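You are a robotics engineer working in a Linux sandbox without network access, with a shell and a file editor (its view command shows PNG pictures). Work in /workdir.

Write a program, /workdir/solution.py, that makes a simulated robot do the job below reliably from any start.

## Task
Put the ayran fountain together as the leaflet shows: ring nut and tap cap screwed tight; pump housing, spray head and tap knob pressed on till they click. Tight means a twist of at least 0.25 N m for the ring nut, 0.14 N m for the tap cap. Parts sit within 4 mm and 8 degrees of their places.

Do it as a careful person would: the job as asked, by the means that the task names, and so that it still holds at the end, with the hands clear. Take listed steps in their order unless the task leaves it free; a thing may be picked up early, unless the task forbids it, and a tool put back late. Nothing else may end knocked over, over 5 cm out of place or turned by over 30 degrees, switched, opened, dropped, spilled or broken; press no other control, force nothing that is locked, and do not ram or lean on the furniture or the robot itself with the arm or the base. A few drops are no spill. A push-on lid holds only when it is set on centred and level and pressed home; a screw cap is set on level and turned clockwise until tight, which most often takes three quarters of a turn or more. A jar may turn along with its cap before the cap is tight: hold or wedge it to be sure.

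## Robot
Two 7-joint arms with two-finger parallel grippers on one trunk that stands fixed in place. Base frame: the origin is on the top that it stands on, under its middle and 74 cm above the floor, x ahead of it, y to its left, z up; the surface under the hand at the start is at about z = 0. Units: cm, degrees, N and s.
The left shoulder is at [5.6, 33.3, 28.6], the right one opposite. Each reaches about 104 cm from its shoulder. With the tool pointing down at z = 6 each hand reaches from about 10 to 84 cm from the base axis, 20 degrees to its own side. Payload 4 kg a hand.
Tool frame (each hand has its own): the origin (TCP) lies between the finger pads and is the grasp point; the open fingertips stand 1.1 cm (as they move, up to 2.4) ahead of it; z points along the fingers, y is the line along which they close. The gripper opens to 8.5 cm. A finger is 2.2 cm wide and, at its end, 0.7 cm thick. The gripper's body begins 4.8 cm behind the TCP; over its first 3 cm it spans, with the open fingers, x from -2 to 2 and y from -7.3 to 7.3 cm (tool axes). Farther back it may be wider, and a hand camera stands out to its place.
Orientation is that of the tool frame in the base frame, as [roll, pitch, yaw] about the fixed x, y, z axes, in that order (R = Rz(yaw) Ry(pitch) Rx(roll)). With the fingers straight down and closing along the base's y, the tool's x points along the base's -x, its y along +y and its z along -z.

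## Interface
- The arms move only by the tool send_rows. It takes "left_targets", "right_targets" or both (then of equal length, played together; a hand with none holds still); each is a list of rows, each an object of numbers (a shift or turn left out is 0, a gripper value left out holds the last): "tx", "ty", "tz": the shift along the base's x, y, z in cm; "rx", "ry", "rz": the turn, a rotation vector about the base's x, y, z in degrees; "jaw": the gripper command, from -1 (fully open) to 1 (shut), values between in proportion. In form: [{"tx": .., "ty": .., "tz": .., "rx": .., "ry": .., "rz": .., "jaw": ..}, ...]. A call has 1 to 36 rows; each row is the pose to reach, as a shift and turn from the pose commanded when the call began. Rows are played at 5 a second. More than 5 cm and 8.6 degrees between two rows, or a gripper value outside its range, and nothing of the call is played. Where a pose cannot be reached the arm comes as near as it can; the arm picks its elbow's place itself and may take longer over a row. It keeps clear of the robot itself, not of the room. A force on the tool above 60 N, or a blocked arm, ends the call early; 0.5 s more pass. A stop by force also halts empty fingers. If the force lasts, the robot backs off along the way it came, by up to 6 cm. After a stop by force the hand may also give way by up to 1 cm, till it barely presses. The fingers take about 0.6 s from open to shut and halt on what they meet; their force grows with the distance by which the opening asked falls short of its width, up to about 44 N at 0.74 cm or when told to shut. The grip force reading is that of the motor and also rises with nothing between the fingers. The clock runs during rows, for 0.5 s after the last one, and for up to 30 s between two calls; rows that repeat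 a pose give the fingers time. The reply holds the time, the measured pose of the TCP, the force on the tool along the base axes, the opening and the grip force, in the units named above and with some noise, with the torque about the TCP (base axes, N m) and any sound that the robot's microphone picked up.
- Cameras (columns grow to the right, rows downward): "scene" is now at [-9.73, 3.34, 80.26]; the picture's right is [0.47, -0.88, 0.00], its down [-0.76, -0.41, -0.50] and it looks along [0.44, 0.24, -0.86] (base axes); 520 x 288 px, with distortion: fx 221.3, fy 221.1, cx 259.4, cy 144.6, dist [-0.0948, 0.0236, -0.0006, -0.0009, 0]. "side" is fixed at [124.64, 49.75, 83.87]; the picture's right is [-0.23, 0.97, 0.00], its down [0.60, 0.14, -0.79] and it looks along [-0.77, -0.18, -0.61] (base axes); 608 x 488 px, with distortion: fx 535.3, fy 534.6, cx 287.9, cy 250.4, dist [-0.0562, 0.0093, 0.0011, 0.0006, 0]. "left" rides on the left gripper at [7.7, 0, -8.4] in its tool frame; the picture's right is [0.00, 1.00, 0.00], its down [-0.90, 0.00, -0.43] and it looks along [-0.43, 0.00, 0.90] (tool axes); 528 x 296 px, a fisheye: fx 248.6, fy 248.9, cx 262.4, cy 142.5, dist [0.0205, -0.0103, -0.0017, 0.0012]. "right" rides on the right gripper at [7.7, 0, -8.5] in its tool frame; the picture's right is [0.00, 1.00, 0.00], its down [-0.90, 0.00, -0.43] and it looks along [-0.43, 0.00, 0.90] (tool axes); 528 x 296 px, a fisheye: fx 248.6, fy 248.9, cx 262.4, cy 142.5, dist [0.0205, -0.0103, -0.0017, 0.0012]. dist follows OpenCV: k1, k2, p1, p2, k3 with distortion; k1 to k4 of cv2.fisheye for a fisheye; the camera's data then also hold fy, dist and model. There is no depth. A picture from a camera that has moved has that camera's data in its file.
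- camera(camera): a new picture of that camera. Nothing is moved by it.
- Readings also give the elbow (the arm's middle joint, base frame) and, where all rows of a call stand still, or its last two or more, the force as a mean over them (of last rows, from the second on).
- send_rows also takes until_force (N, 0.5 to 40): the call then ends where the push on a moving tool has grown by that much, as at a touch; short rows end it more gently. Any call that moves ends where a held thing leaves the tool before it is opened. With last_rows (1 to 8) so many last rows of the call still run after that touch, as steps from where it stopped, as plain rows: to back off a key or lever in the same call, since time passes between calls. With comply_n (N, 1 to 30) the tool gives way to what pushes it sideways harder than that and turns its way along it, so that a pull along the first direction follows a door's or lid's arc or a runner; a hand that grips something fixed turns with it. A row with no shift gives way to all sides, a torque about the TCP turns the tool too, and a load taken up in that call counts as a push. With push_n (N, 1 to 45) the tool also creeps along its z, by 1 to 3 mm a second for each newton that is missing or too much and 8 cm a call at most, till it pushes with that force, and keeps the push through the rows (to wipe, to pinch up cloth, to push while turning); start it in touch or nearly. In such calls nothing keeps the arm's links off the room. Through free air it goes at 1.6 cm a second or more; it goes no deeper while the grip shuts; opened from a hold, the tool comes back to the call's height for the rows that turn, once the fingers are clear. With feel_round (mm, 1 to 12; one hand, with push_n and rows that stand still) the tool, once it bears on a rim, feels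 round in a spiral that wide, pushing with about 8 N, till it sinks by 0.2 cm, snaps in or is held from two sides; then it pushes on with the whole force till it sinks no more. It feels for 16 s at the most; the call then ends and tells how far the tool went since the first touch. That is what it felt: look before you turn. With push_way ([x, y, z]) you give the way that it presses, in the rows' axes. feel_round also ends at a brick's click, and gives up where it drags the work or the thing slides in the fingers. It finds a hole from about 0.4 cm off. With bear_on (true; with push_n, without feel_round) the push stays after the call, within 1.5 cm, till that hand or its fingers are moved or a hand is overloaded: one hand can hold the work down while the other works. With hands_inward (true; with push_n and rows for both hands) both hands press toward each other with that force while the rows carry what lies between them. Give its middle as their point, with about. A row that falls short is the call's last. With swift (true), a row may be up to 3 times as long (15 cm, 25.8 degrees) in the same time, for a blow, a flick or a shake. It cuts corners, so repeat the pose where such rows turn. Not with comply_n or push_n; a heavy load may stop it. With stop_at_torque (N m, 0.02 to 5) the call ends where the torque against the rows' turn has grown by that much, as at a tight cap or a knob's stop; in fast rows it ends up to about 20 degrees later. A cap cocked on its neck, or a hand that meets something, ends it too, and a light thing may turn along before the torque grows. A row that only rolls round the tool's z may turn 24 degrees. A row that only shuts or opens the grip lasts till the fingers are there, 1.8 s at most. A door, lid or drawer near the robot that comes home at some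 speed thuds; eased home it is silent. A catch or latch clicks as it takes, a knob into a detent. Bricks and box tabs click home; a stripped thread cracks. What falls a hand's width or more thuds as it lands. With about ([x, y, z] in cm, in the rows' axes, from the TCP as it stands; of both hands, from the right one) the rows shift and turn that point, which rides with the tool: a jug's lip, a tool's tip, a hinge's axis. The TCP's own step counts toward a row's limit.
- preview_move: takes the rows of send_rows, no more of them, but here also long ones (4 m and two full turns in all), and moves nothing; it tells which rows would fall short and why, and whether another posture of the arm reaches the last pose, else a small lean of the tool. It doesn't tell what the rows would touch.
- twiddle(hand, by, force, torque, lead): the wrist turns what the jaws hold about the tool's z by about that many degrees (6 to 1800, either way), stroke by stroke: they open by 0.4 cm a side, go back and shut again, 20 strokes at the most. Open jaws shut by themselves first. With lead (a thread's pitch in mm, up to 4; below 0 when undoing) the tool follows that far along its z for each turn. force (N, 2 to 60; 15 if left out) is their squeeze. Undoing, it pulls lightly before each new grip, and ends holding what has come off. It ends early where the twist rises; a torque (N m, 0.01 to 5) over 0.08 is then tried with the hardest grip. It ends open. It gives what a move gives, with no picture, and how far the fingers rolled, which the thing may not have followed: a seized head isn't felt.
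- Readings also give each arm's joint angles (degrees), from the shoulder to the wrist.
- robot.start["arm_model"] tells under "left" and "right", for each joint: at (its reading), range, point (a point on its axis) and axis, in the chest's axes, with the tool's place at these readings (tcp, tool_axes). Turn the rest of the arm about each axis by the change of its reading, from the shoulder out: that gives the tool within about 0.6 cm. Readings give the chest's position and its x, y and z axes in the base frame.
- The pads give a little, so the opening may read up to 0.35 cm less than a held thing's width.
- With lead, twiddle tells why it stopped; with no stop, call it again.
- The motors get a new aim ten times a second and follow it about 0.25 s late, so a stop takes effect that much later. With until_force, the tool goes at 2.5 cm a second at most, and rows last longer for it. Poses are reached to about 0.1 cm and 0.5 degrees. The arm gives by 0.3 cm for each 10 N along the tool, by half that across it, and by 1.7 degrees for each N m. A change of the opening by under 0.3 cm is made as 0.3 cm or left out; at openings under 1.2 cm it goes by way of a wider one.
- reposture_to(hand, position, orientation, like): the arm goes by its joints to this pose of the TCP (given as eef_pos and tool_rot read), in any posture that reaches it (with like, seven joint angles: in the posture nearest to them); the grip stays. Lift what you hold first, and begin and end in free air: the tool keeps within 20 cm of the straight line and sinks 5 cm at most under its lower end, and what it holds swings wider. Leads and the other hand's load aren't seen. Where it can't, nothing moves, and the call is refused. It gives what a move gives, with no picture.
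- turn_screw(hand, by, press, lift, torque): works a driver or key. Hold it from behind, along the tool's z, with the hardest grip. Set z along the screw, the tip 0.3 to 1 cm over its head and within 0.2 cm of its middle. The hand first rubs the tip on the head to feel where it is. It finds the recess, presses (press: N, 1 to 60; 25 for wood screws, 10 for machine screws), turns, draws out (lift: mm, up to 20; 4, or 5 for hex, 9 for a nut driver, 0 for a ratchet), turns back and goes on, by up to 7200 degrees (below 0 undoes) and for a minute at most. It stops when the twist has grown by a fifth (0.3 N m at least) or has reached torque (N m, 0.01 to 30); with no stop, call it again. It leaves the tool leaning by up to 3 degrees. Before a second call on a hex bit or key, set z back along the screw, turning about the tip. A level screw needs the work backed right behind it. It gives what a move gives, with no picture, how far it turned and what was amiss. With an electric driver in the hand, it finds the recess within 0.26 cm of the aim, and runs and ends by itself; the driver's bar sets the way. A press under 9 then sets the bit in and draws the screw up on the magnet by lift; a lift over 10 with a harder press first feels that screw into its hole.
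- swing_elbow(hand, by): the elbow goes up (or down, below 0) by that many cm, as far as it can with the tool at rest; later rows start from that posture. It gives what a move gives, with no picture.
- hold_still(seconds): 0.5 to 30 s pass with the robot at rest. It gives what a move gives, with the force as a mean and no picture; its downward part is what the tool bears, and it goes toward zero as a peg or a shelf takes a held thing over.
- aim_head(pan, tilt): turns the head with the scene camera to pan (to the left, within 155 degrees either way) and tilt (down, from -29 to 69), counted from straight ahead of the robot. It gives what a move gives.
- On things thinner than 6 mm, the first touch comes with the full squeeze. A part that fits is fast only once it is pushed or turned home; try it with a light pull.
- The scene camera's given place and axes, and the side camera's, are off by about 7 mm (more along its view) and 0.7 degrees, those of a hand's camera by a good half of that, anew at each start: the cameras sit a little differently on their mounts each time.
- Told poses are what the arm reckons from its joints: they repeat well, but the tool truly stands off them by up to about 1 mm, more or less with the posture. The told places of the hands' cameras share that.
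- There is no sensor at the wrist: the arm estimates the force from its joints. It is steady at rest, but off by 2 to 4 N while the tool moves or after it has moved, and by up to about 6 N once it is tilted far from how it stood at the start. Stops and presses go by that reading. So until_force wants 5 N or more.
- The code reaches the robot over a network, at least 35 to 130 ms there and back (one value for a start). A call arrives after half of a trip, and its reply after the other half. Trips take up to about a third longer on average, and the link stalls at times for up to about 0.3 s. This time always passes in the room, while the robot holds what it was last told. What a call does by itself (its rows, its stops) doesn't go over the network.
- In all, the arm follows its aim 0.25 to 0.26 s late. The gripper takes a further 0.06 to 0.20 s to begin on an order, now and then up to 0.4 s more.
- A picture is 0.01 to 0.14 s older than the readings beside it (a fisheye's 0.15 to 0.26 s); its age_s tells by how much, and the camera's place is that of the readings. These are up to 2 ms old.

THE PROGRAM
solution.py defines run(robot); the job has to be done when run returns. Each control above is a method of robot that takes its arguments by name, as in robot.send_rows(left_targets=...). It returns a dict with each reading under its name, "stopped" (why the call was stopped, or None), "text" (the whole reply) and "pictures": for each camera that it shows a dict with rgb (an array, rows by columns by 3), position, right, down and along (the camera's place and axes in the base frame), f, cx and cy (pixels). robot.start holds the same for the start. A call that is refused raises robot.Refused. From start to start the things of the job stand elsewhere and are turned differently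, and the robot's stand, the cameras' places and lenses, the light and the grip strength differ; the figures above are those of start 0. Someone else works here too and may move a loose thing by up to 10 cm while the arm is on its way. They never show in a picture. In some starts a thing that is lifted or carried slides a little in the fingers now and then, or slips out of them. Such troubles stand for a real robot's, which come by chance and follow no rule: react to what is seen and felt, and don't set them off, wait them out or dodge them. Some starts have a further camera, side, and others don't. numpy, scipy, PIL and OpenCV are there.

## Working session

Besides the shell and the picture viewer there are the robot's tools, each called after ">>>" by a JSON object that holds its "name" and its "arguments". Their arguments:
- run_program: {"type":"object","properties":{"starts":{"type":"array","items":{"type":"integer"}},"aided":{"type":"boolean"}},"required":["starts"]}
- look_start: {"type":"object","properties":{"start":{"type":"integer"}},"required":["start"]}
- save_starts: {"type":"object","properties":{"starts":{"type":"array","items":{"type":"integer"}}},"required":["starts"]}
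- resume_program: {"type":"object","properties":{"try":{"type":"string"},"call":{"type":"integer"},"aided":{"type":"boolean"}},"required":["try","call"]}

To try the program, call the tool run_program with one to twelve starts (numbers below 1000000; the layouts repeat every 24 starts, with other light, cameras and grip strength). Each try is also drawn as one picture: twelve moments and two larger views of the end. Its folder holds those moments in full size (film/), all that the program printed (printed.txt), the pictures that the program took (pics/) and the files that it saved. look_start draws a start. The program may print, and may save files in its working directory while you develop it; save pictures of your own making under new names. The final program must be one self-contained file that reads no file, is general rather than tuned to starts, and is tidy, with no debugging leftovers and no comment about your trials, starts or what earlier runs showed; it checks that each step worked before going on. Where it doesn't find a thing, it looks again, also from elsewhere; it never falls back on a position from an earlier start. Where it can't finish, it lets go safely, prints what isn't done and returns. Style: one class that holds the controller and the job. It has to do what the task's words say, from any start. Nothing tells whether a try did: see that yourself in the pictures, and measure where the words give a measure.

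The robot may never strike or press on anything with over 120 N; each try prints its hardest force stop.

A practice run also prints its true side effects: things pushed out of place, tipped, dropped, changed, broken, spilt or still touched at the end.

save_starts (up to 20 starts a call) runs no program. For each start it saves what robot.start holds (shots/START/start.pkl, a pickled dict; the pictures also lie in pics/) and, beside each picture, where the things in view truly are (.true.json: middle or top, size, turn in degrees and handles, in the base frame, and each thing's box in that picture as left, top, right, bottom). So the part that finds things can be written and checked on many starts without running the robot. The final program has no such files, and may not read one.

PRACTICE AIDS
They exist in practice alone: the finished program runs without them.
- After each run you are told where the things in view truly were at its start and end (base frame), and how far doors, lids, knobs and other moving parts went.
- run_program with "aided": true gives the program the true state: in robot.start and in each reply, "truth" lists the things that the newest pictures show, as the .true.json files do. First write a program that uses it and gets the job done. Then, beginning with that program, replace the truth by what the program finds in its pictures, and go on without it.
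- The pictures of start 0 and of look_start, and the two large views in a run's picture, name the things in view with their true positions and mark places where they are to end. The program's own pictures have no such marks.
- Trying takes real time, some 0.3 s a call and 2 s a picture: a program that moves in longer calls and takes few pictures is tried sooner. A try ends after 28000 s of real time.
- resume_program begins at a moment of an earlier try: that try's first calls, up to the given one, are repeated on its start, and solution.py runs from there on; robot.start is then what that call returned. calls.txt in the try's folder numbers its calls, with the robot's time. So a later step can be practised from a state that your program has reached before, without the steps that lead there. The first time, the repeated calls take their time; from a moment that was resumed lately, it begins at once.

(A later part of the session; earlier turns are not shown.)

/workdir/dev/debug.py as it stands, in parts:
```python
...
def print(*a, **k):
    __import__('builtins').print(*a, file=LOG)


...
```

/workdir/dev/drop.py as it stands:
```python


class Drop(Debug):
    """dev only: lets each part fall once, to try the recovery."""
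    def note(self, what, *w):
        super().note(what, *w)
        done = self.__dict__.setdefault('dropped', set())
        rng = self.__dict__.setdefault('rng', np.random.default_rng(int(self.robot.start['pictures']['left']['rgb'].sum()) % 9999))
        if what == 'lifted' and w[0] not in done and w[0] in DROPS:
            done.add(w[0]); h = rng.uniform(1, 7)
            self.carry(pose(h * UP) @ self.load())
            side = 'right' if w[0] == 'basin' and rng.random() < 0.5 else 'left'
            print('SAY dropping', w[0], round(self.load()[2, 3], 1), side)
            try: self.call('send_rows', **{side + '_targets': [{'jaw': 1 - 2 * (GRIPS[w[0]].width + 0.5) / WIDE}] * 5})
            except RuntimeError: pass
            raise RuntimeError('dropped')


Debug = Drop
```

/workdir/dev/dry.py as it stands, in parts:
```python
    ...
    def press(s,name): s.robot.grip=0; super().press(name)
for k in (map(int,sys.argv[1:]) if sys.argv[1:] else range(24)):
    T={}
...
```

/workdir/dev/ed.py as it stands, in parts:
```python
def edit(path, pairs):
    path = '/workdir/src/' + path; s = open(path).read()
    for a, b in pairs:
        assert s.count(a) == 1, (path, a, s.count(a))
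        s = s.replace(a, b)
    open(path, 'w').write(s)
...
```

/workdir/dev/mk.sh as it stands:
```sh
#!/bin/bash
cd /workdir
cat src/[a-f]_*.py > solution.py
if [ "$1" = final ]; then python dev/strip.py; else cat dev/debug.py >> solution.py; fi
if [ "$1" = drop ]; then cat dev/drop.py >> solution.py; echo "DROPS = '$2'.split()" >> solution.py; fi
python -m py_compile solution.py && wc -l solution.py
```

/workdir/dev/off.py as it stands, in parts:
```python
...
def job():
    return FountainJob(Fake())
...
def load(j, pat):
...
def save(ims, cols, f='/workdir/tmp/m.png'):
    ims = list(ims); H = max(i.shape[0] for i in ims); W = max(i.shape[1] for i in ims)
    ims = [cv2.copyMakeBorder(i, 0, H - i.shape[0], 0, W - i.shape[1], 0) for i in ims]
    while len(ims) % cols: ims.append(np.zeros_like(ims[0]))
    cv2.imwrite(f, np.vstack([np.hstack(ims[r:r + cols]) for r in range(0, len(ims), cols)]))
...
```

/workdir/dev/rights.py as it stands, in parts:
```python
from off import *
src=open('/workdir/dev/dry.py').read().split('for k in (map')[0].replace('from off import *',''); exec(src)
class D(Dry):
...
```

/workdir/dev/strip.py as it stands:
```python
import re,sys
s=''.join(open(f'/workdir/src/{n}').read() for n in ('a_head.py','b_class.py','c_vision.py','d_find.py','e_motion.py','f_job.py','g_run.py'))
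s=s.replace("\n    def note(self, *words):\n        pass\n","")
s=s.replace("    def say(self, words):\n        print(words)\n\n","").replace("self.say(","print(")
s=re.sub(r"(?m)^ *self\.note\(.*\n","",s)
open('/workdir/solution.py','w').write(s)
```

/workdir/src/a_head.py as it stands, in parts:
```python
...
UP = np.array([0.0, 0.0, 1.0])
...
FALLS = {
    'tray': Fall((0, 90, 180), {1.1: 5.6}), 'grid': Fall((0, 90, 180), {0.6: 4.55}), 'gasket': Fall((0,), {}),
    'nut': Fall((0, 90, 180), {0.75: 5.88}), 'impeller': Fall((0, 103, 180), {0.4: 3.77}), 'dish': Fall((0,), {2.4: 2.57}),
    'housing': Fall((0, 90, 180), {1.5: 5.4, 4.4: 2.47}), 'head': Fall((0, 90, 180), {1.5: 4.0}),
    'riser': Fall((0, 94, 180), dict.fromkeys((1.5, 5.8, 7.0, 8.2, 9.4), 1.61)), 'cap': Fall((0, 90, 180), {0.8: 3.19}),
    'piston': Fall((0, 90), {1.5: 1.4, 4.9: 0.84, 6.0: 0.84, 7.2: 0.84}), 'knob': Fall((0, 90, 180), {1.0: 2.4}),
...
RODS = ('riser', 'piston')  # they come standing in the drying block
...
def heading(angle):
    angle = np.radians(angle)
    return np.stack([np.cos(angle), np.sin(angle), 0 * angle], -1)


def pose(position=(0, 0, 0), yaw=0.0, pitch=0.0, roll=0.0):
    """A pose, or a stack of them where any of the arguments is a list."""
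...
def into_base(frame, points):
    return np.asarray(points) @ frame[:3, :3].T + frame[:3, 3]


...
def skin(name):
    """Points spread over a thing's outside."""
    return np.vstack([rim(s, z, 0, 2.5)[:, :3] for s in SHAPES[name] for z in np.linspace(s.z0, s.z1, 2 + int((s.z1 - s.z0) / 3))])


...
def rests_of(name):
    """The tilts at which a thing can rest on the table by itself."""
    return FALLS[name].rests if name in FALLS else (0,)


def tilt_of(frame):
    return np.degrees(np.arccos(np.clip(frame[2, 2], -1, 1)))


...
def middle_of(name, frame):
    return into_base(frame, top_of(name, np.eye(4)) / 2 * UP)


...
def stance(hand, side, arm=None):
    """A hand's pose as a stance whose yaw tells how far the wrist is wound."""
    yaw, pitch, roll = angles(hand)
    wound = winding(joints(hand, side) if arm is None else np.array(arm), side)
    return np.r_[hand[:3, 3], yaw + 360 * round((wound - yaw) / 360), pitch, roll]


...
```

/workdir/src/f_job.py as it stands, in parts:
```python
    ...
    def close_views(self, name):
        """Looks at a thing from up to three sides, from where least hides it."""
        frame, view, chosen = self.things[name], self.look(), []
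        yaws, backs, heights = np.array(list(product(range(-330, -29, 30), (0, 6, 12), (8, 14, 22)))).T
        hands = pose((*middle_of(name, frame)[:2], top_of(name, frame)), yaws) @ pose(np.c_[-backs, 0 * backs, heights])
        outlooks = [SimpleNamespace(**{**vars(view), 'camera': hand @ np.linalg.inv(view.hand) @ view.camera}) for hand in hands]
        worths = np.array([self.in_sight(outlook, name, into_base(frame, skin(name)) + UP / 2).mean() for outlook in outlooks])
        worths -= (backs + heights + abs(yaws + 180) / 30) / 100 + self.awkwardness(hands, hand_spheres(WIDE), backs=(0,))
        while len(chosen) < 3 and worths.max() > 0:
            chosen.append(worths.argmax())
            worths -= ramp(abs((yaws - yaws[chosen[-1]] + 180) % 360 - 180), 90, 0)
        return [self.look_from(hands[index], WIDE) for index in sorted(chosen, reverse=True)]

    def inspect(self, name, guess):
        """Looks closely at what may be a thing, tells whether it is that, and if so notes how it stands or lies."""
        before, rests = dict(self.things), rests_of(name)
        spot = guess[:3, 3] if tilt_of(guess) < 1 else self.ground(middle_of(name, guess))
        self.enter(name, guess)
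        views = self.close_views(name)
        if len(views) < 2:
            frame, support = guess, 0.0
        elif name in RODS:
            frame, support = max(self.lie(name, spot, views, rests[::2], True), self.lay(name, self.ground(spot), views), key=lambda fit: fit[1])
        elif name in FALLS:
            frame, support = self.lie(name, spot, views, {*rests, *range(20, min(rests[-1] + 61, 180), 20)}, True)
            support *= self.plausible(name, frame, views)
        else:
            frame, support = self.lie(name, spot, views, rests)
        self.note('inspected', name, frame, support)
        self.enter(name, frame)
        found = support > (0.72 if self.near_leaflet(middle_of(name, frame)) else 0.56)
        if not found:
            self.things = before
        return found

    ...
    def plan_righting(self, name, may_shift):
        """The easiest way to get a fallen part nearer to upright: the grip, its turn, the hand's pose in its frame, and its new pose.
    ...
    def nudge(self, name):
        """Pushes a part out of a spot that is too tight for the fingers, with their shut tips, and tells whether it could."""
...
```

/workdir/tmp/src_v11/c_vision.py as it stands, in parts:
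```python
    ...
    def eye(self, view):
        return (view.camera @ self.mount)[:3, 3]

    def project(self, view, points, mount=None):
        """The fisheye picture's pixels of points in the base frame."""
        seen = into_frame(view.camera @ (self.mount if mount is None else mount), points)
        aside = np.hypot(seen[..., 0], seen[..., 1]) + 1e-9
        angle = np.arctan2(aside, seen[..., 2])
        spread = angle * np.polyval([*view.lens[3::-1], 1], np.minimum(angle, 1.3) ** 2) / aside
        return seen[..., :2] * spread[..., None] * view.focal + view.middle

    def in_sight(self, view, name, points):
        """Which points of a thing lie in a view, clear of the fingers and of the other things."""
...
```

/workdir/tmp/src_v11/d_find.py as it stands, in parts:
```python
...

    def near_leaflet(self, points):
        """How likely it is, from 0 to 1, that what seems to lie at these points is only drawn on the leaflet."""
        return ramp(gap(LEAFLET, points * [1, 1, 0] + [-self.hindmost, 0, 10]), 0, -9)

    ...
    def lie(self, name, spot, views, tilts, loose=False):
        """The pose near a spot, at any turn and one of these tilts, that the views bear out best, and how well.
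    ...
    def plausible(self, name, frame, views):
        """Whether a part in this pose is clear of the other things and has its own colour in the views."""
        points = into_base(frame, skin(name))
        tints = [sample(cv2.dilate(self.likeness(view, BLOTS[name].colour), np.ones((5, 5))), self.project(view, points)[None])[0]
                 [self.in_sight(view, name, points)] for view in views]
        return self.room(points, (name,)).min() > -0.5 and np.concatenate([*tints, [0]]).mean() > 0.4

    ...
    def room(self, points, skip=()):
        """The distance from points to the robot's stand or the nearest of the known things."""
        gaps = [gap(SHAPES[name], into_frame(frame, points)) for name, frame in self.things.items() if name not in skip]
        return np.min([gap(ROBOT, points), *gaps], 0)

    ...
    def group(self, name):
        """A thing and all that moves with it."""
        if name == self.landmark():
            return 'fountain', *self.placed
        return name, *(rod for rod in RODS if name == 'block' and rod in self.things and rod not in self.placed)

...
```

```bash
cd /workdir/dev && export OMP_NUM_THREADS=1 && (SRC=tmp/src_v11 timeout 560 python rights.py 2 > ../tmp/r_old.txt 2>&1 & timeout 560 python rights.py 2 > ../tmp/r_new.txt 2>&1; wait); paste -d'\n' ../tmp/r_old.txt <(sed 's/^[^ ]* [^ ]*/          new/' ../tmp/r_new.txt)
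```

```text
041_start312 gasket len 46 out -11/-34 z 24 gap 4.5 st 0.6 29>0 e0.9/0.0
          new len 47 out -10/-34 z 24 gap 4.5 st 0.6 29>0 e0.9/0.0
041_start312 impeller len 67 out -17/-49 z 28 gap 3.0 st 0.1 26>0 e0.4/0.1
          new len 52 out -12/-34 z 28 gap 2.6 st 0.0 26>0 e0.7/0.1
041_start312 head len 66 out -11/-21 z 29 gap 0.5 st 0.0 6>0 e2.4/0.0
          new len 60 out -9/-30 z 29 gap 0.5 st 0.0 6>0 e2.4/0.0
041_start312 knob len 85 out 1/0 z 27 gap 1.3 st 0.0 80>0 e4.0/0.4
          new len 84 out -12/-50 z 27 gap 1.2 st 0.0 80>20 e3.4/0.3 20>0 e0.0/0.0
041_start313 nut len 101 out -16/-51 z 31 gap 3.2 st 2.6 165>89 e10.5/1.1 89>0 e0.0/1.2
          new len 135 out -8/-8 z 31 gap 3.1 st 2.8 165>89 e10.7/0.1 89>0 e0.2/0.2
041_start313 impeller len 112 out -16/-48 z 30 gap 2.8 st 1.8 179>103 e8.8/0.7 103>19 e0.0/0.5 19>0 e0.0/0.1
          new len 143 out -2/-10 z 26 gap 2.5 st 3.0 179>103 e9.7/0.0 103>20 e0.0/0.3 20>0 e0.0/0.0
041_start313 impeller len 94 out -7/-82 z 10 gap 2.8 st 0.6 179>103 e0.0/0.7 103>19 e0.0/0.5 19>0 e0.0/0.1
          new len 59 out -18/-83 z 10 gap 2.3 st 0.4 179>103 e0.3/0.0 103>20 e0.0/0.6 20>0 e0.0/0.1
042_start314 impeller len 113 out 4/-7 z 11 gap 3.0 st 0.3 179>103 e0.0/0.5 103>20 e0.1/0.6 20>0 e0.0/0.1
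          new len 83 out -4/-7 z 11 gap 2.6 st 0.6 179>103 e0.3/0.3 103>0 e0.2/1.4
042_start314 housing len 95 out -8/0 z 29 gap 1.9 st 0.3 89>20 e1.3/0.3 20>0 e0.0/0.0
          new len 95 out -8/0 z 29 gap 1.9 st 0.3 89>20 e1.3/0.3 20>0 e0.0/0.0
045_start316 gasket len 0 out -50/-81 z 0 gap 9 st 0.0 NONE
          new len 0 out -50/-81 z 0 gap 9 st 0.0 NONE
049_start316 gasket len 78 out -0/-34 z 22 gap 1.2 st 5.4 17>20 e6.7/0.1 20>0 e0.0/0.0
          new len 90 out -0/-34 z 23 gap 1.3 st 5.4 17>20 e6.7/0.1 20>0 e0.0/0.0
049_start316 gasket len 87 out 2/-34 z 22 gap 2.6 st 1.4 31>20 e7.9/0.1 20>0 e0.0/0.0
          new len 87 out 2/-34 z 22 gap 2.6 st 1.4 31>20 e7.9/0.1 20>0 e0.0/0.0
050_start316 gasket len 0 out -50/-81 z 0 gap 9 st 0.0 NONE
          new len 0 out -50/-81 z 0 gap 9 st 0.0 NONE
050_start316 gasket len 99 out -12/-18 z 23 gap 2.1 st 2.3 49>20 e11.6/0.2 20>0 e0.0/0.0
          new len 69 out -4/-34 z 23 gap 1.3 st 2.3 49>20 e11.6/0.2 20>0 e0.0/0.0
051_start316 gasket len 85 out -0/-34 z 24 gap 1.5 st 5.4 20>20 e7.1/0.1 20>0 e0.0/0.0
          new len 90 out -0/-34 z 24 gap 1.3 st 5.4 20>20 e7.1/0.1 20>0 e0.0/0.0
051_start316 gasket len 77 out -4/-34 z 25 gap 1.2 st 1.1 43>20 e10.1/0.1 20>0 e0.0/0.0
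          new len 77 out -4/-34 z 25 gap 1.2 st 1.1 43>20 e10.1/0.1 20>0 e0.0/0.0
052_start317 gasket len 70 out -8/-32 z 26 gap 2.3 st 0.5 50>20 e8.3/0.1 20>0 e0.1/0.0
          new len 70 out -8/-32 z 26 gap 2.3 st 0.5 50>20 e8.3/0.1 20>0 e0.1/0.0
053_start316 gasket len 78 out -0/-34 z 22 gap 1.2 st 5.4 17>20 e6.7/0.1 20>0 e0.0/0.0
          new len 90 out -0/-34 z 23 gap 1.3 st 5.4 17>20 e6.7/0.1 20>0 e0.0/0.0
054_start317 gasket len 71 out -8/-32 z 26 gap 2.3 st 0.5 50>20 e8.2/0.1 20>0 e0.1/0.0
          new len 71 out -8/-32 z 26 gap 2.3 st 0.5 50>20 e8.2/0.1 20>0 e0.1/0.0
054_start317 gasket len 82 out -6/-29 z 26 gap 2.3 st 1.4 49>20 e9.9/0.1 20>0 e0.1/0.0
          new len 82 out -6/-29 z 26 gap 2.3 st 1.4 49>20 e9.9/0.1 20>0 e0.1/0.0
055_start316 gasket len 78 out -0/-34 z 22 gap 1.2 st 5.4 17>20 e6.6/0.1 20>0 e0.0/0.0
          new len 90 out -0/-34 z 23 gap 1.3 st 5.4 17>20 e6.6/0.1 20>0 e0.0/0.0
057_start317 gasket len 72 out -8/-32 z 26 gap 2.3 st 0.5 50>20 e9.5/0.1 20>0 e0.1/0.0
          new len 72 out -8/-32 z 26 gap 2.3 st 0.5 50>20 e9.5/0.1 20>0 e0.1/0.0
057_start317 gasket len 72 out -8/-32 z 26 gap 2.3 st 0.5 49>20 e8.8/0.1 20>0 e0.1/0.0
          new len 72 out -8/-32 z 26 gap 2.3 st 0.5 49>20 e8.8/0.1 20>0 e0.1/0.0
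059_start332 cap len 150 out 10/1 z 10 gap 2.3 st 0.3 180>89 e0.0/0.3 89>0 e0.3/0.0
          new len 58 out 3/-18 z 8 gap 4.7 st 0.3 180>89 e0.7/0.1 89>0 e0.0/0.3
059_start334 head len 115 out 5/-4 z 9 gap 2.8 st 0.0 179>89 e0.0/0.3 89>0 e0.1/0.3
          new len 64 out -7/-4 z 9 gap 2.8 st 0.0 179>89 e0.0/0.3 89>0 e0.1/0.3
061_start336 impeller len 70 out -17/-47 z 29 gap 3.3 st 0.0 23>0 e0.4/0.1
          new len 53 out -12/-34 z 28 gap 3.1 st 0.0 23>0 e0.4/0.2
061_start338 head len 58 out -20/-52 z 39 gap 4.4 st 1.4 29>0 e0.2/0.2
          new len 60 out -12/-34 z 39 gap 1.3 st 0.1 29>0 e0.1/0.1
061_start339 head len 63 out -18/-47 z 39 gap 3.2 st 0.0 11>0 e0.2/0.1
          new len 55 out -9/-32 z 39 gap 3.9 st 0.0 11>0 e0.1/0.0
062_start340 riser len 67 out 7/-8 z 13 gap 3.2 st 0.0 94>0 e1.1/0.3
          new len 57 out -4/-3 z 13 gap 3.2 st 0.0 94>0 e1.1/0.4
062_start340 head len 115 out 0/-3 z 9 gap 3.6 st 0.1 180>89 e0.1/0.3 89>0 e0.0/0.4
          new len 64 out -2/-3 z 9 gap 3.1 st 0.0 180>89 e0.1/0.3 89>0 e0.0/0.3
062_start340 head len 188 out 0/27 z 9 gap 2.6 st 17.4 179>89 e0.0/0.3 89>0 e0.0/0.4
          new len 61 out -5/-6 z 9 gap 2.6 st 0.0 179>89 e0.0/0.3 89>0 e0.0/0.3
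062_start343 riser len 132 out 5/-10 z 11 gap 1.4 st 0.2 94>94 e4.3/0.0 94>0 e0.0/0.5
          new len 90 out -2/-22 z 21 gap 1.4 st 0.3 94>94 e4.3/0.0 94>0 e0.0/0.6
062_start343 piston len 115 out 5/-6 z 12 gap 4.0 st 0.0 79>89 e0.2/0.2 89>0 e0.0/0.3
          new len 76 out -10/-6 z 11 gap 3.7 st 0.0 79>89 e0.2/0.1 89>0 e0.0/0.3
062_start344 housing len 22 out -14/-9 z 12 gap 6.4 st 0.0 27>0 e0.0/0.0
          new len 22 out -13/-9 z 12 gap 6.4 st 0.0 27>0 e0.0/0.0
062_start344 piston len 117 out 6/-9 z 12 gap 4.5 st 0.1 89>89 e0.1/0.1 89>0 e0.0/0.3
          new len 59 out 1/-18 z 11 gap 2.2 st 0.1 89>89 e0.1/0.0 89>0 e0.0/0.3
062_start344 knob len 47 out -4/-9 z 10 gap 6.7 st 0.0 47>0 e0.0/0.2
          new len 26 out -4/-35 z 10 gap 1.3 st 0.0 47>0 e0.2/0.0
```

```bash
cd /workdir && cp -r src tmp/src_v12 && dev/mk.sh
```

```text
1599 solution.py
```

>>> {"name": "run_program", "arguments": {"starts": [360,366,368], "aided": true}}

```text
start 360: the program ran to its end; ended at 1109 s after 476 calls; force stops 0; side effects: none; picture: runs/064_start360/film.png
truly, at the start (base frame, cm): ayran fountain middle [29.7, 26.1, 9.4], turned 85.0 degrees; drip tray middle [50.3, 49.6, 1.1], turned 100.0 degrees; drip grid middle [49.5, 60.8, 1.0], turned 97.0 degrees; basin gasket middle [40.5, 44.0, 0.4], turned 79.0 degrees; copper basin middle [37.2, -4.9, 3.0], turned 80.0 degrees; impeller middle [33.7, 63.5, 0.9], turned 87.0 degrees; riser tube middle [22.2, 47.2, 5.8], turned 67.0 degrees; froth dish middle [23.6, 63.7, 1.7], turned 87.0 degrees; tap piston middle [24.5, 52.3, 4.6], turned 67.0 degrees; ring nut middle [36.3, 54.2, 0.8], turned 124.0 degrees; pump housing middle [40.6, 71.3, 2.6], turned 89.0 degrees; spray head middle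 [32.3, 70.8, 1.4], turned 92.0 degrees; tap cap middle [52.0, 71.5, 0.8], turned 64.0 degrees; tap knob middle [38.0, 78.5, 1.2], turned 82.0 degrees; leaflet middle [-0.2, 61.8, 13.3], turned 72.0 degrees; drying block middle [23.3, 49.8, 1.4], turned 67.0 degrees
truly, at the end (base frame, cm): ayran fountain middle [29.7, 26.1, 9.4], turned 85.0 degrees; drip tray middle [40.0, 25.2, 2.3], turned 85.0 degrees; drip grid middle [40.1, 25.1, 3.6], turned 85.0 degrees; basin gasket middle [25.3, 26.5, 13.9], turned 40.0 degrees; copper basin middle [27.9, 26.3, 17.3], turned 85.0 degrees; impeller middle [25.2, 26.5, 17.8], turned 9.0 degrees; riser tube middle [25.2, 26.5, 24.6], turned 53.0 degrees; froth dish middle [25.2, 26.4, 25.1], turned 25.0 degrees; tap piston middle [40.0, 25.2, 19.0], turned -6.0 degrees; ring nut middle [25.2, 26.5, 15.5], turned 70.0 degrees; pump housing middle [25.2, 26.5, 18.9], turned 21.0 degrees; spray head middle [25.2, 26.5, 30.0], turned 14.0 degrees; tap cap middle [40.0, 25.3, 19.7], turned -9.0 degrees; tap knob middle [40.0, 25.2, 23.1], turned 11.0 degrees; drying block middle [23.4, 49.8, 1.4], turned 66.0 degrees

start 366: the program ran to its end; ended at 907 s after 566 calls; force stops 0; side effects: none; picture: runs/064_start366/film.png
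truly, at the start (base frame, cm): ayran fountain middle [30.9, 2.8, 9.4], turned 90.0 degrees; drip tray middle [39.5, 20.7, 1.1], turned 88.0 degrees; drip grid middle [40.4, 37.0, 1.0], turned 95.0 degrees; basin gasket middle [29.6, 23.6, 0.4], turned 81.0 degrees; copper basin middle [29.1, -24.4, 3.0], turned 84.0 degrees; impeller middle [22.1, 41.9, 0.9], turned 115.0 degrees; riser tube middle [6.3, 13.6, 5.8], turned 79.0 degrees; froth dish middle [17.6, 30.5, 1.7], turned 83.0 degrees; tap piston middle [7.3, 19.2, 4.6], turned 79.0 degrees; ring nut middle [29.5, 32.9, 0.8], turned 82.0 degrees; pump housing middle [21.6, 49.9, 2.6], turned 93.0 degrees; spray head middle [6.1, 41.9, 1.4], turned 116.0 degrees; tap cap middle [41.3, 49.7, 0.8], turned 80.0 degrees; tap knob middle [35.5, 55.3, 1.2], turned 72.0 degrees
truly, at the end (base frame, cm): ayran fountain middle [30.9, 2.8, 9.4], turned 90.0 degrees; drip tray middle [41.1, 2.8, 2.3], turned 90.0 degrees; drip grid middle [41.1, 2.8, 3.6], turned 90.0 degrees; basin gasket middle [25.2, 12.6, 2.9], turned 10.0 degrees; copper basin middle [29.1, -24.4, 3.0], turned 84.0 degrees; impeller middle [22.1, 41.9, 0.9], turned 115.0 degrees; riser tube middle [6.3, 13.6, 5.8], turned 79.0 degrees; froth dish middle [17.6, 30.5, 1.7], turned 83.0 degrees; tap piston middle [7.3, 19.2, 4.6], turned 79.0 degrees; ring nut middle [29.5, 32.9, 0.8], turned 82.0 degrees; pump housing middle [21.6, 49.9, 2.6], turned 93.0 degrees; spray head middle [6.1, 41.9, 1.4], turned 116.0 degrees; tap cap middle [41.3, 49.7, 0.8], turned 80.0 degrees; tap knob middle [35.5, 55.3, 1.2], turned 72.0 degrees

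start 368: the program ran to its end; ended at 1153 s after 503 calls; force stops 0; side effects: none; picture: runs/064_start368/film.png
truly, at the start (base frame, cm): ayran fountain middle [30.6, 26.7, 9.4], turned 83.0 degrees; drip tray middle [48.9, 45.0, 1.1], turned 62.0 degrees; drip grid middle [48.8, 58.4, 1.0], turned 117.0 degrees; basin gasket middle [37.4, 44.1, 0.4], turned 84.0 degrees; copper basin middle [35.4, -5.2, 3.0], turned 66.0 degrees; impeller middle [36.4, 62.4, 0.9], turned 97.0 degrees; riser tube middle [22.8, 43.2, 5.8], turned 75.0 degrees; froth dish middle [26.0, 58.5, 1.7], turned 86.0 degrees; tap piston middle [24.2, 48.6, 4.6], turned 75.0 degrees; ring nut middle [38.9, 54.3, 0.8], turned 83.0 degrees; pump housing middle [35.5, 69.7, 2.6], turned 93.0 degrees; spray head middle [24.2, 69.9, 1.4], turned 83.0 degrees; tap cap middle [49.4, 68.6, 0.8], turned 84.0 degrees; tap knob middle [37.2, 78.8, 1.2], turned 58.0 degrees; drying block middle [23.5, 45.9, 1.4], turned 75.0 degrees; leaflet middle [4.6, 64.6, 13.3], turned 99.0 degrees
truly, at the end (base frame, cm): ayran fountain middle [30.6, 26.7, 9.4], turned 83.0 degrees; drip tray middle [40.8, 25.5, 2.3], turned 83.0 degrees; drip grid middle [40.9, 25.6, 3.6], turned 83.0 degrees; basin gasket middle [26.2, 27.3, 13.9], turned 6.0 degrees; copper basin middle [28.8, 27.0, 17.3], turned 83.0 degrees; impeller middle [26.2, 27.3, 17.8], turned -2.0 degrees; riser tube middle [26.2, 27.2, 24.6], turned -68.0 degrees; froth dish middle [26.1, 27.2, 25.1], turned 7.0 degrees; tap piston middle [40.9, 25.4, 19.0], turned 86.0 degrees; ring nut middle [26.2, 27.3, 15.5], turned 7.0 degrees; pump housing middle [26.2, 27.3, 18.9], turned 24.0 degrees; spray head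 middle [26.2, 27.2, 30.0], turned 13.0 degrees; tap cap middle [40.8, 25.4, 19.7], turned 5.0 degrees; tap knob middle [40.9, 25.4, 23.1], turned -9.0 degrees; drying block middle [23.5, 45.9, 1.4], turned 75.0 degrees
```

```bash
cd /workdir; for s in 360 368; do echo == $s; grep "SAY\|righting\|inspected\|stopped:.*force\|put together\|Not done" runs/064_start$s/log.txt | cut -c1-230; done; echo == 366; sed -n '/==== gasket/,$p' runs/064_start366/log.txt | grep -v "travel\|cand\| lie " | cut -c1-230 | head -70
```

```text
== 360
[52] SAY tray: it slipped out of the fingers | widths 0.0 8.53 hand [  51.6   45.4    6.8 -170.2  -12.1   -0.1] true (array([50.4, 49.6,  0. ]), 9.0, 0)
[77] inspected tray p25 support 0.80 tilt 0 at [52.06 41.6   0.  ] true [52.1, 41.6, 1.1] 0
[295] send_rows stopped: stopped in row 7 (left hand): the force on the tool changed by as much as was asked; the commanded pose now lies on the row's line, as far along as the tool got | heard snap
[386] send_rows stopped: stopped in row 11 (left hand): the force on the tool changed by as much as was asked; the commanded pose now lies on the row's line, as far along as the tool got | heard snap
[471] send_rows stopped: stopped in row 9 (left hand): the force on the tool changed by as much as was asked; the commanded pose now lies on the row's line, as far along as the tool got | heard snap
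The fountain is put together.
== 368
[86] SAY grid: it slipped out of the fingers | widths 0.0 8.51 hand [  49.2   44.1   14.  -162.1  -25.1    0. ] true (array([50.3, 53.1,  0. ]), 17.0, 0)
[112] inspected grid p34 support 0.63 tilt 0 at [50.23 53.03  0.  ] true [50.3, 53.1, 1.0] 0
[293] send_rows stopped: stopped in row 7 (left hand): the force on the tool changed by as much as was asked; the commanded pose now lies on the row's line, as far along as the tool got | heard snap
[366] SAY head: it slipped out of the fingers | widths 0.0 5.02 hand [  24.1   69.8    6.5 -132.6    0.5   -0.1] true (array([24. , 71.1,  0. ]), -7.0, 0)
[387] inspected head p107 support 0.87 tilt 0 at [23.94 71.04  0.  ] true [24.0, 71.1, 1.4] 0
[413] send_rows stopped: stopped in row 12 (left hand): the force on the tool changed by as much as was asked; the commanded pose now lies on the row's line, as far along as the tool got | heard snap
[498] send_rows stopped: stopped in row 9 (left hand): the force on the tool changed by as much as was asked; the commanded pose now lies on the row's line, as far along as the tool got | heard snap
The fountain is put together.
== 366
[102] ==== gasket t=183.7
[102] plan gasket [16. 16.] [0. 0. 0.]
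[106] sighted gasket p31 sup 0.92 shift [-0.02  0.01] err [-0.04  0.01  0.  ]
[110] sighted gasket p32 sup 0.77 shift [-0.01  0.04] err [-0.05  0.05  0.  ]
[111] gripped gasket p33 w 0.63 stance [  31.8   22.4    2.7 -118.3   -0.2    0.1] belief [-0.03 -2.53 -2.74] true [-0.12 -2.54 -2.74] tilt 0 F [1.5, 0.9, -0.2]
[113] lifted gasket p34 w 0.63 stance [  31.8   22.4    5.7 -118.3   -0.2    0.1] belief [-0.03 -2.53 -2.74] true [-0.08 -2.56 -2.67] tilt 0 F [0.0, 0.8, -2.0]
[116] send_rows stopped: stopped in row 9 (left hand): the held thing left the tool; the commanded pose is now the measured one | heard thud
[117] SAY gasket: it slipped out of the fingers | widths 0.0 8.53 hand [  25.    15.3   20.2 -185.1   -0.1    0.1] true (array([25.2, 12.6, -0.9]), -80.0, 79)
[119] ==== gasket t=206.8
[121] sighted fountain p36 sup 0.86 shift [ 0.01 -0.  ] err [-0.04  0.02  0.  ] yaw -0.0
[130] inspected gasket p40 support 0.00 tilt 0 at [26.1 10.7  0. ] true [25.2, 12.6, 2.9] 79
[133] inspected gasket p42 support 0.00 tilt 0 at [26.12 10.69  0.  ] true [25.2, 12.6, 2.9] 79
[181] SAY gasket: the gasket is nowhere to be seen | widths 8.53 8.53 hand [  30.   -14.    36.  -180.    -0.1   -0.1] true (array([25.2, 12.6, -0.9]), -80.0, 79)
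[183] ==== gasket t=307.3
[185] sighted fountain p59 sup 0.86 shift [ 0.   -0.02] err [-0.05  0.01  0.  ] yaw -0.1
[194] inspected gasket p63 support 0.00 tilt 0 at [26.12 10.69  0.  ] true [25.2, 12.6, 2.9] 79
[197] inspected gasket p65 support 0.00 tilt 0 at [26.09 10.69  0.  ] true [25.2, 12.6, 2.9] 79
[245] SAY gasket: the gasket is nowhere to be seen | widths 8.53 8.53 hand [  30.   -14.1   36.  -180.     0.1   -0. ] true (array([25.2, 12.6, -0.9]), -80.0, 79)
[245] ==== gasket t=401.8
[247] sighted fountain p82 sup 0.86 shift [ 0.04 -0.  ] err [-0.02  0.02  0.  ] yaw -0.1
[256] inspected gasket p86 support 0.00 tilt 0 at [26.06 10.68  0.  ] true [25.2, 12.6, 2.9] 79
[259] inspected gasket p88 support 0.00 tilt 0 at [26.07 10.67  0.  ] true [25.2, 12.6, 2.9] 79
[307] SAY gasket: the gasket is nowhere to be seen | widths 8.53 8.53 hand [  30.   -14.    36.  -179.9   -0.3    0.1] true (array([25.2, 12.6, -0.9]), -80.0, 79)
[309] ==== gasket t=502.2
[311] sighted fountain p105 sup 0.87 shift [-0.01 -0.  ] err [-0.06  0.02  0.  ] yaw 0.0
[320] inspected gasket p109 support 0.00 tilt 0 at [26.1  10.66  0.  ] true [25.2, 12.6, 2.9] 79
[323] inspected gasket p111 support 0.00 tilt 0 at [26.1  10.66  0.  ] true [25.2, 12.6, 2.9] 79
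[371] SAY gasket: the gasket is nowhere to be seen | widths 8.53 8.53 hand [  30.   -14.    36.  -180.    -0.     0.3] true (array([25.2, 12.6, -0.9]), -80.0, 79)
[371] ==== gasket t=597.2
[373] sighted fountain p128 sup 0.87 shift [ 0.03 -0.01] err [-0.02  0.01  0.  ] yaw -0.1
[382] inspected gasket p132 support 0.00 tilt 0 at [26.23 10.63  0.  ] true [25.2, 12.6, 2.9] 79
[385] inspected gasket p134 support 0.00 tilt 0 at [26.08 10.63  0.  ] true [25.2, 12.6, 2.9] 79
[416] inspected gasket p144 support 0.00 tilt 0 at [26.11 10.67  0.  ] true [25.2, 12.6, 2.9] 79
[436] SAY gasket: the gasket is nowhere to be seen | widths 8.53 8.53 hand [  30.   -14.    36.  -179.8    0.1   -0.1] true (array([25.2, 12.6, -0.9]), -80.0, 79)
[438] ==== gasket t=706.0
[440] sighted fountain p153 sup 0.86 shift [-0.02 -0.02] err [-0.07  0.    0.  ] yaw 0.0
[449] inspected gasket p157 support 0.00 tilt 0 at [26.07 10.7   0.  ] true [25.2, 12.6, 2.9] 79
[452] inspected gasket p159 support 0.00 tilt 0 at [26.07 10.7   0.  ] true [25.2, 12.6, 2.9] 79
[500] SAY gasket: the gasket is nowhere to be seen | widths 8.53 8.53 hand [  30.   -14.    36.  -180.1   -0.1    0.2] true (array([25.2, 12.6, -0.9]), -80.0, 79)
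[502] ==== gasket t=806.3
[504] sighted fountain p176 sup 0.87 shift [-0.01 -0.01] err [-0.06  0.02  0.  ] yaw -0.0
[513] inspected gasket p180 support 0.00 tilt 0 at [26.11 10.69  0.  ] true [25.2, 12.6, 2.9] 79
[516] inspected gasket p182 support 0.00 tilt 0 at [26.02 10.64  0.  ] true [25.2, 12.6, 2.9] 79
[564] SAY gasket: the gasket is nowhere to be seen | widths 8.53 8.53 hand [  30.   -14.1   36.  -179.8    0.2   -0.3] true (array([25.2, 12.6, -0.9]), -80.0, 79)
Not done: gasket, basin, nut, impeller, housing, riser, dish, head, piston, cap, knob
END 907.3 566 ['tray', 'grid']
  final tray [14.7  0.   1.2] tilt 0 0.0
  final grid [14.7  0.   2.6] tilt 0 0.0
  final gasket [-1.2  9.8 -0.9] tilt 79
  final basin [  0.01 -26.92   0.  ] tilt 0 -6.0
  final nut [ 3.1 30.1  0. ] tilt 0
  final impeller [-4.3 39.1  0. ] tilt 0
  final housing [-4.8 47.1  0. ] tilt 0
  final riser [-20.1  10.8   0.5] tilt 0
  final dish [-8.8 27.7  0. ] tilt 0
  final head [-20.3  39.1   0. ] tilt 0
  final piston [-19.1  16.4   0.5] tilt 0
  final cap [14.9 46.9  0. ] tilt 0
  final knob [ 9.1 52.5  0. ] tilt 0
```

```bash
cd /workdir && sed -n '/==== gasket t=206/,/==== gasket t=307/p' runs/064_start366/log.txt | grep "cand\| lie \|inspected" | cut -c1-200; cd dev && python - <<'E'
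from off import *
j=job(); V=[v for k in range(36,58) for v in load(j,f'064_start366/p{k:03d}_')]
ims=[]
for v in V[:12]:
    im=v.rgb[...,::-1].copy(); u=j.project(v,np.array([25.2,12.6,2.9])); cv2.circle(im,tuple(int(x) for x in u),35,(0,255,0),1); cv2.putText(im,v.name+str(stance(v.hand,'left')[:4].round()),(3,12),0,0.45,(0,255,255),1); ims.append(im)
save(ims,3)
E
```

```text
[126]       lie [(0, 0.4, 0.47, 13)]
[126]    cand gasket [25.2 10.8] 0.19 0.47
[126]       lie [(0, 0.4, 0.47, 12)]
[126]    cand gasket [25.2 13.2] 0.14 0.47
[130] inspected gasket p40 support 0.00 tilt 0 at [26.1 10.7  0. ] true [25.2, 12.6, 2.9] 79
[133] inspected gasket p42 support 0.00 tilt 0 at [26.12 10.69  0.  ] true [25.2, 12.6, 2.9] 79
```

View /workdir/tmp/m.png

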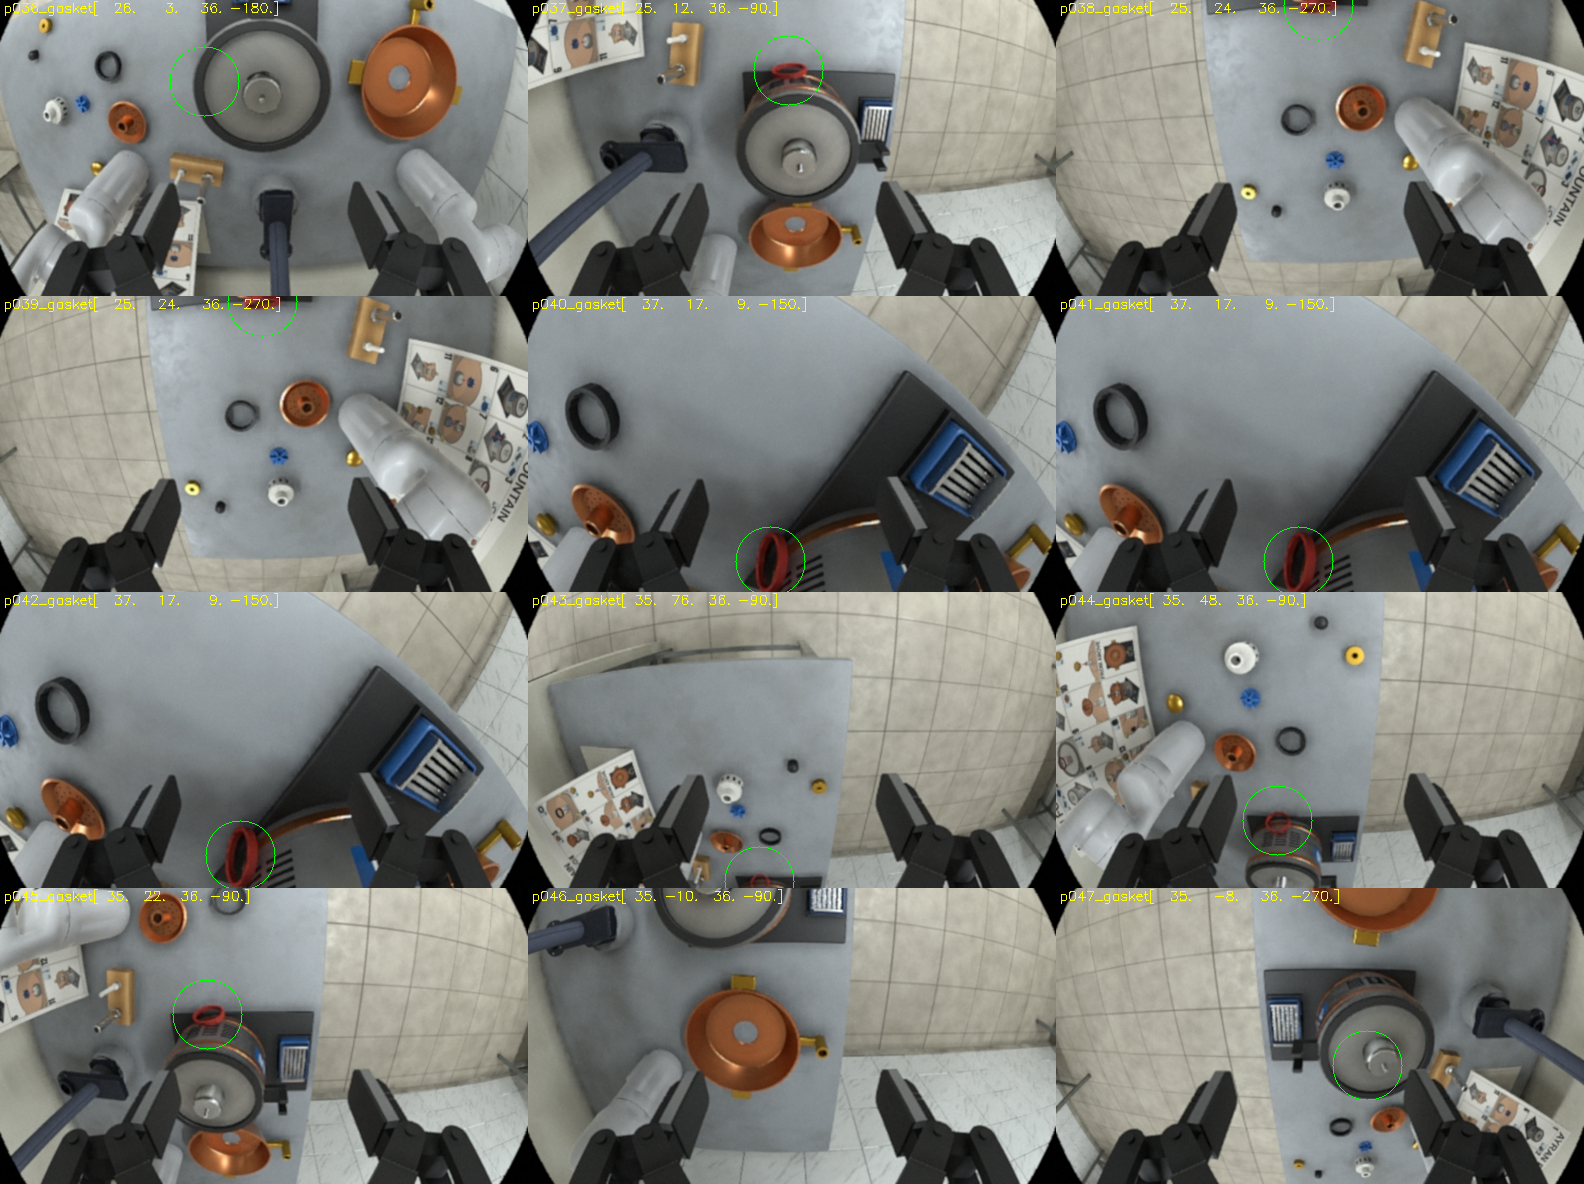

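```bash
cd /workdir && python - <<'E'
import sys; sys.path.insert(0,'dev')
from ed import edit
edit('d_find.py',[
('''    def near_leaflet(self, points):''','''    def in_the_open(self, name, spot):
        """The point of the table nearest to a spot at which a part may be, if need be leaning on what stands there."""
        spots = spot + np.linspace(0, 3, 7)[:, None, None] * heading(np.arange(0, 360, 15))
        spots = spots.reshape(-1, 3)
        return spots[(self.room(spots + 3.5 * UP, (name,)) > 1).argmax()] if spot[2] < 1 else spot

    def near_leaflet(self, points):'''),
])
edit('f_job.py',[
('''        worths = np.array([self.in_sight(outlook, name, into_base(frame, skin(name)) + UP / 2).mean() for outlook in outlooks])
''','''        points = into_base(frame, skin(name)) + UP / 2
        points = points[np.argsort(self.room(points, self.group(name)))[len(points) // 2:]] if name in FALLS else points
        worths = np.array([self.in_sight(outlook, name, points).mean() for outlook in outlooks])
'''),
('''            frame, support = self.lie(name, spot, views, {*rests,''','''            frame, support = self.lie(name, self.in_the_open(name, spot), views, {*rests,'''),
])
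E
cat > tmp/g366.py <<'E'
import sys; sys.path.insert(0,'/workdir/dev')
from off import *
src=open('/workdir/dev/dry.py').read().split('for k in (map')[0].replace('from off import *',''); exec(src)
j=job(); V={k:v for k in range(36,58) for v in load(j,f'064_start366/p{k:03d}_')}
p=V[40].d; j.things=dict(p['things']); j.table=p['table']; j.placed=p['placed']; j.homes=p['homes']; j.hindmost=j.homes[:,0].min()
j.note=lambda *w: print('   ',*w)
print(j.things['gasket'][:3,3], j.in_the_open('gasket',j.things['gasket'][:3,3]))
j.look=lambda: V[40]; j.look_from=lambda h,w: print('view',stance(h,'left').round())
j.close_views('gasket')
spot=j.in_the_open('gasket',j.things['gasket'][:3,3])
for ns in ((40,45),(40,44),(45,40,44),(37,40,45)):
    views=[V[n] for n in ns]; F,s=j.lie('gasket',spot,views,{0,20,40,60},True); print(ns,middle_of('gasket',F).round(1),round(tilt_of(F)),round(s,2),j.plausible('gasket',F,views))
    F,s=j.lie('gasket',spot,views,{0,20,40,60,80},True); print(ns,middle_of('gasket',F).round(1),round(tilt_of(F)),round(s,2),j.plausible('gasket',F,views))
pickle.dump((j.things,j.placed,j.homes,F),open('/workdir/tmp/g366.pkl','wb'))
E
OMP_NUM_THREADS=1 python tmp/g366.py
```

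```text
[26.10330586 10.69795428  0.        ] [27.35330586 12.86301779  0.        ]
view [  36.   17.    9. -150.    0.    0.]
          lie [(70, 2.9, 0.6, 30), (46, 2.3, 0.45, 2), (72, 3.0, 0.45, 2), (22, 0.9, 0.55, 0)]
(40, 45) [25.3 12.2  2.9] 70 0.6 False
          lie [(79, 3.1, 0.78, 72), (70, 2.9, 0.6, 30), (80, 3.0, 0.61, 14), (46, 2.3, 0.45, 2)]
(40, 45) [25.3 12.7  3.1] 79 0.78 True
          lie [(68, 3.2, 0.59, 28), (69, 3.0, 0.58, 25), (0, 0.4, 0.43, 8), (2, -0.0, 0.39, 0)]
(40, 44) [25.4 12.3  3.2] 68 0.59 False
          lie [(79, 3.1, 0.76, 63), (68, 3.2, 0.59, 28), (69, 3.0, 0.58, 25), (0, 0.4, 0.43, 8)]
(40, 44) [25.3 12.7  3.1] 79 0.76 True
          lie [(75, 3.1, 0.63, 50), (16, 0.8, 0.56, 8), (54, 2.7, 0.46, 6), (21, 0.8, 0.55, -3)]
(45, 40, 44) [25.4 12.4  3.1] 75 0.63 True
          lie [(79, 3.1, 0.76, 87), (75, 3.1, 0.63, 50), (16, 0.8, 0.56, 8), (54, 2.7, 0.46, 6)]
(45, 40, 44) [25.3 12.7  3.1] 79 0.76 True
          lie [(73, 3.0, 0.62, 50), (21, 1.1, 0.54, 8), (8, 1.1, 0.5, 8), (0, 0.4, 0.46, 6)]
(37, 40, 45) [25.3 12.4  3. ] 73 0.62 False
          lie [(79, 3.1, 0.8, 107), (73, 3.0, 0.62, 50), (21, 1.1, 0.54, 8), (0, 0.4, 0.46, 6)]
(37, 40, 45) [25.3 12.7  3.1] 79 0.8 True
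```

```bash
cd /workdir && python - <<'E'
import sys; sys.path.insert(0,'dev')
from ed import edit
edit('d_find.py',[
('''    def in_the_open(self, name, spot):
        """The point of the table nearest to a spot at which a part may be, if need be leaning on what stands there."""
        spots = spot + np.linspace(0, 3, 7)[:, None, None] * heading(np.arange(0, 360, 15))
        spots = spots.reshape(-1, 3)
        return spots[(self.room(spots + 3.5 * UP, (name,)) > 1).argmax()] if spot[2] < 1 else spot
''','''    def in_the_open(self, name, frame):
        """A guess at a part's pose, moved out of what stands on the table there, since it can at most lean on that."""
        if name not in FALLS or name in RODS or frame[2, 3] > 10:
            return frame
        shifts = np.mgrid[-3:3.1:0.25, -3:3.1:0.25, 0:1].reshape(3, -1).T
        rooms = self.room(middle_of(name, frame) * [1, 1, 0] + 3.5 * UP + shifts, (name,))
        return pose(shifts[(np.minimum(rooms, 1) - np.linalg.norm(shifts, axis=1) / 2).argmax()]) @ frame
'''),
])
edit('f_job.py',[
('''        points = points[np.argsort(self.room(points, self.group(name)))[len(points) // 2:]] if name in FALLS else points
''','''        rooms = self.room(points, self.group(name))
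        points = points[rooms >= min(np.median(rooms), 0)]
'''),
('''self.lie(name, self.in_the_open(name, spot), views, {*rests, *range(20, min(rests[-1] + 61, 180), 20)}, True)''','''self.lie(name, spot, views, {*rests, *range(20, min(rests[-1] + 81, 180), 20)}, True)'''),
('''        before, rests = dict(self.things), rests_of(name)
''','''        before, rests, guess = dict(self.things), rests_of(name), self.in_the_open(name, guess)
'''),
])
E
cat > tmp/g366.py <<'E'
import sys; sys.path.insert(0,'/workdir/dev')
from off import *
j=job(); V={k:v for k in range(36,58) for v in load(j,f'064_start366/p{k:03d}_')}
p=V[40].d; j.things=dict(p['things']); j.table=p['table']; j.placed=p['placed']; j.homes=p['homes']; j.hindmost=j.homes[:,0].min()
j.note=lambda *w: print('   ',*[x for x in w if np.shape(x)!=(4,4)])
guess=j.things.pop('gasket'); print(guess[:3,3], j.in_the_open('gasket',guess)[:3,3])
j.look=lambda: V[40]; feed=iter([V[40],V[45],V[44]]); j.look_from=lambda h,w: (print('view',stance(h,'left').round()),next(feed))[1]
print(j.inspect('gasket',guess)); F=j.things['gasket']; print(middle_of('gasket',F).round(1),round(tilt_of(F)))
pickle.dump((j.things,j.placed,j.homes,F),open('/workdir/tmp/g366.pkl','wb'))
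print(j.plan_righting('gasket',True))
def g(h,*a,**k): print('glide',stance(h,'left').round(1)); return False
j.travel=j.glide=g; j.hand=lambda: np.eye(4)
print(j.nudge('gasket'))
E
OMP_NUM_THREADS=1 python tmp/g366.py
```

```text
[26.10330586 10.69795428  0.        ] [25.85330586 12.69795428  0.        ]
view [  29.   18.    9. -120.    0.    0.]
view [  26.   13.   23. -210.    0.    0.]
view [  26.   13.   23. -330.    0.    0.]
          lie
    inspected gasket 0.773982667255564
True
[25.3 12.7  3.1] 79
    righting gasket 79 cost 50 least 0 None
None
    nudge gasket 11.1 [  29.1   12.6    3.2 -289.5   31.9   16.4  147.3]
glide [  32.7   15.8   10.  -289.5   31.9   16.4]
glide [  30.1   13.5    5.2 -289.5   31.9   16.4]
glide [  25.9   16.2    5.2 -289.5   31.9   16.4]
glide [   0.    0.    6. -360.    0.    0.]
True
```

```bash
cd /workdir && sed -n 90,140p dev/debug.py; sed -n 112,124p runs/064_start366/calls.txt; ls dev
```

```text
        elif what == 'set': print(head, w[0], round(w[1], 2), 'true', self.true(w[0]))
        else: print(head, *w)


def run(robot):
    job = Debug(robot)
    if 'STATE' in globals():
        d = pickle.loads(STATE); job.things, job.mount, job.table, job.placed = d['things'], d['mount'], d['table'], d['placed']
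        job.hindmost = min(f[0, 3] for f in job.things.values()); job.survey = lambda: None; job.homes = d['homes']; job.unsure = True
        if d['held']: job.held = SimpleNamespace(name=d['held'][0], grip=GRIPS[d['held'][0]], grasp=d['held'][1], origin=d['held'][2], goals={'left': d['held'][2] @ np.linalg.inv(d['held'][1])})
        for n in list(STEPS):
            if n not in DO: job.skip = getattr(job, 'skip', ()) + (n,)
    try: job.run()
    except Exception:
        print(traceback.format_exc()[-700:]); job.look()
    print('END', job.now['clock'], job.calls, job.placed)
    f = job.true('fountain')
    if f:
        for n in STEPS:
            t = job.true(n)
            if t: print('  final', n, into_frame(pose(f[0], f[1]), t[0]).round(2), 'tilt', t[2], *((round(t[1] - f[1], 1),) if n in TURNS else ()))
112 195.9 s camera
113 197.8 s send_rows
114 197.9 s camera
115 199.6 s send_rows
116 202.2 s send_rows
117 202.3 s camera
118 204.2 s send_rows
119 206.8 s send_rows
120 208.7 s send_rows
121 208.8 s camera
122 212.6 s send_rows
123 212.7 s camera
124 216.2 s send_rows
ba.py
base.py
blot.py
cam.py
data.py
debug.py
dif.py
dif2.py
dig.py
drop.py
dry.py
ed.py
f.sh
gk.py
gk2.py
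gk3.py
gk4.py
h.py
inh2.py
inhand.py
ins.py
ins2.py
ins3.py
lie.py
lie2.py
lm.py
meas.py
mk.sh
off.py
pr.py
rights.py
rods.py
seat.py
sheet.py
shp.py
sr.py
srch.py
state.py
strip.py
t1.py
t2.py
t3.py
t4.py
t5.py
t6.py
t7.py
t8.py
tint.py
tune.py
v1.py
x1.py
x2.py
x3.py
x4.py
x5.py
xd.py
xd.sh
xg.py
xg.sh
xr.py
xr.sh
xs.sh
```

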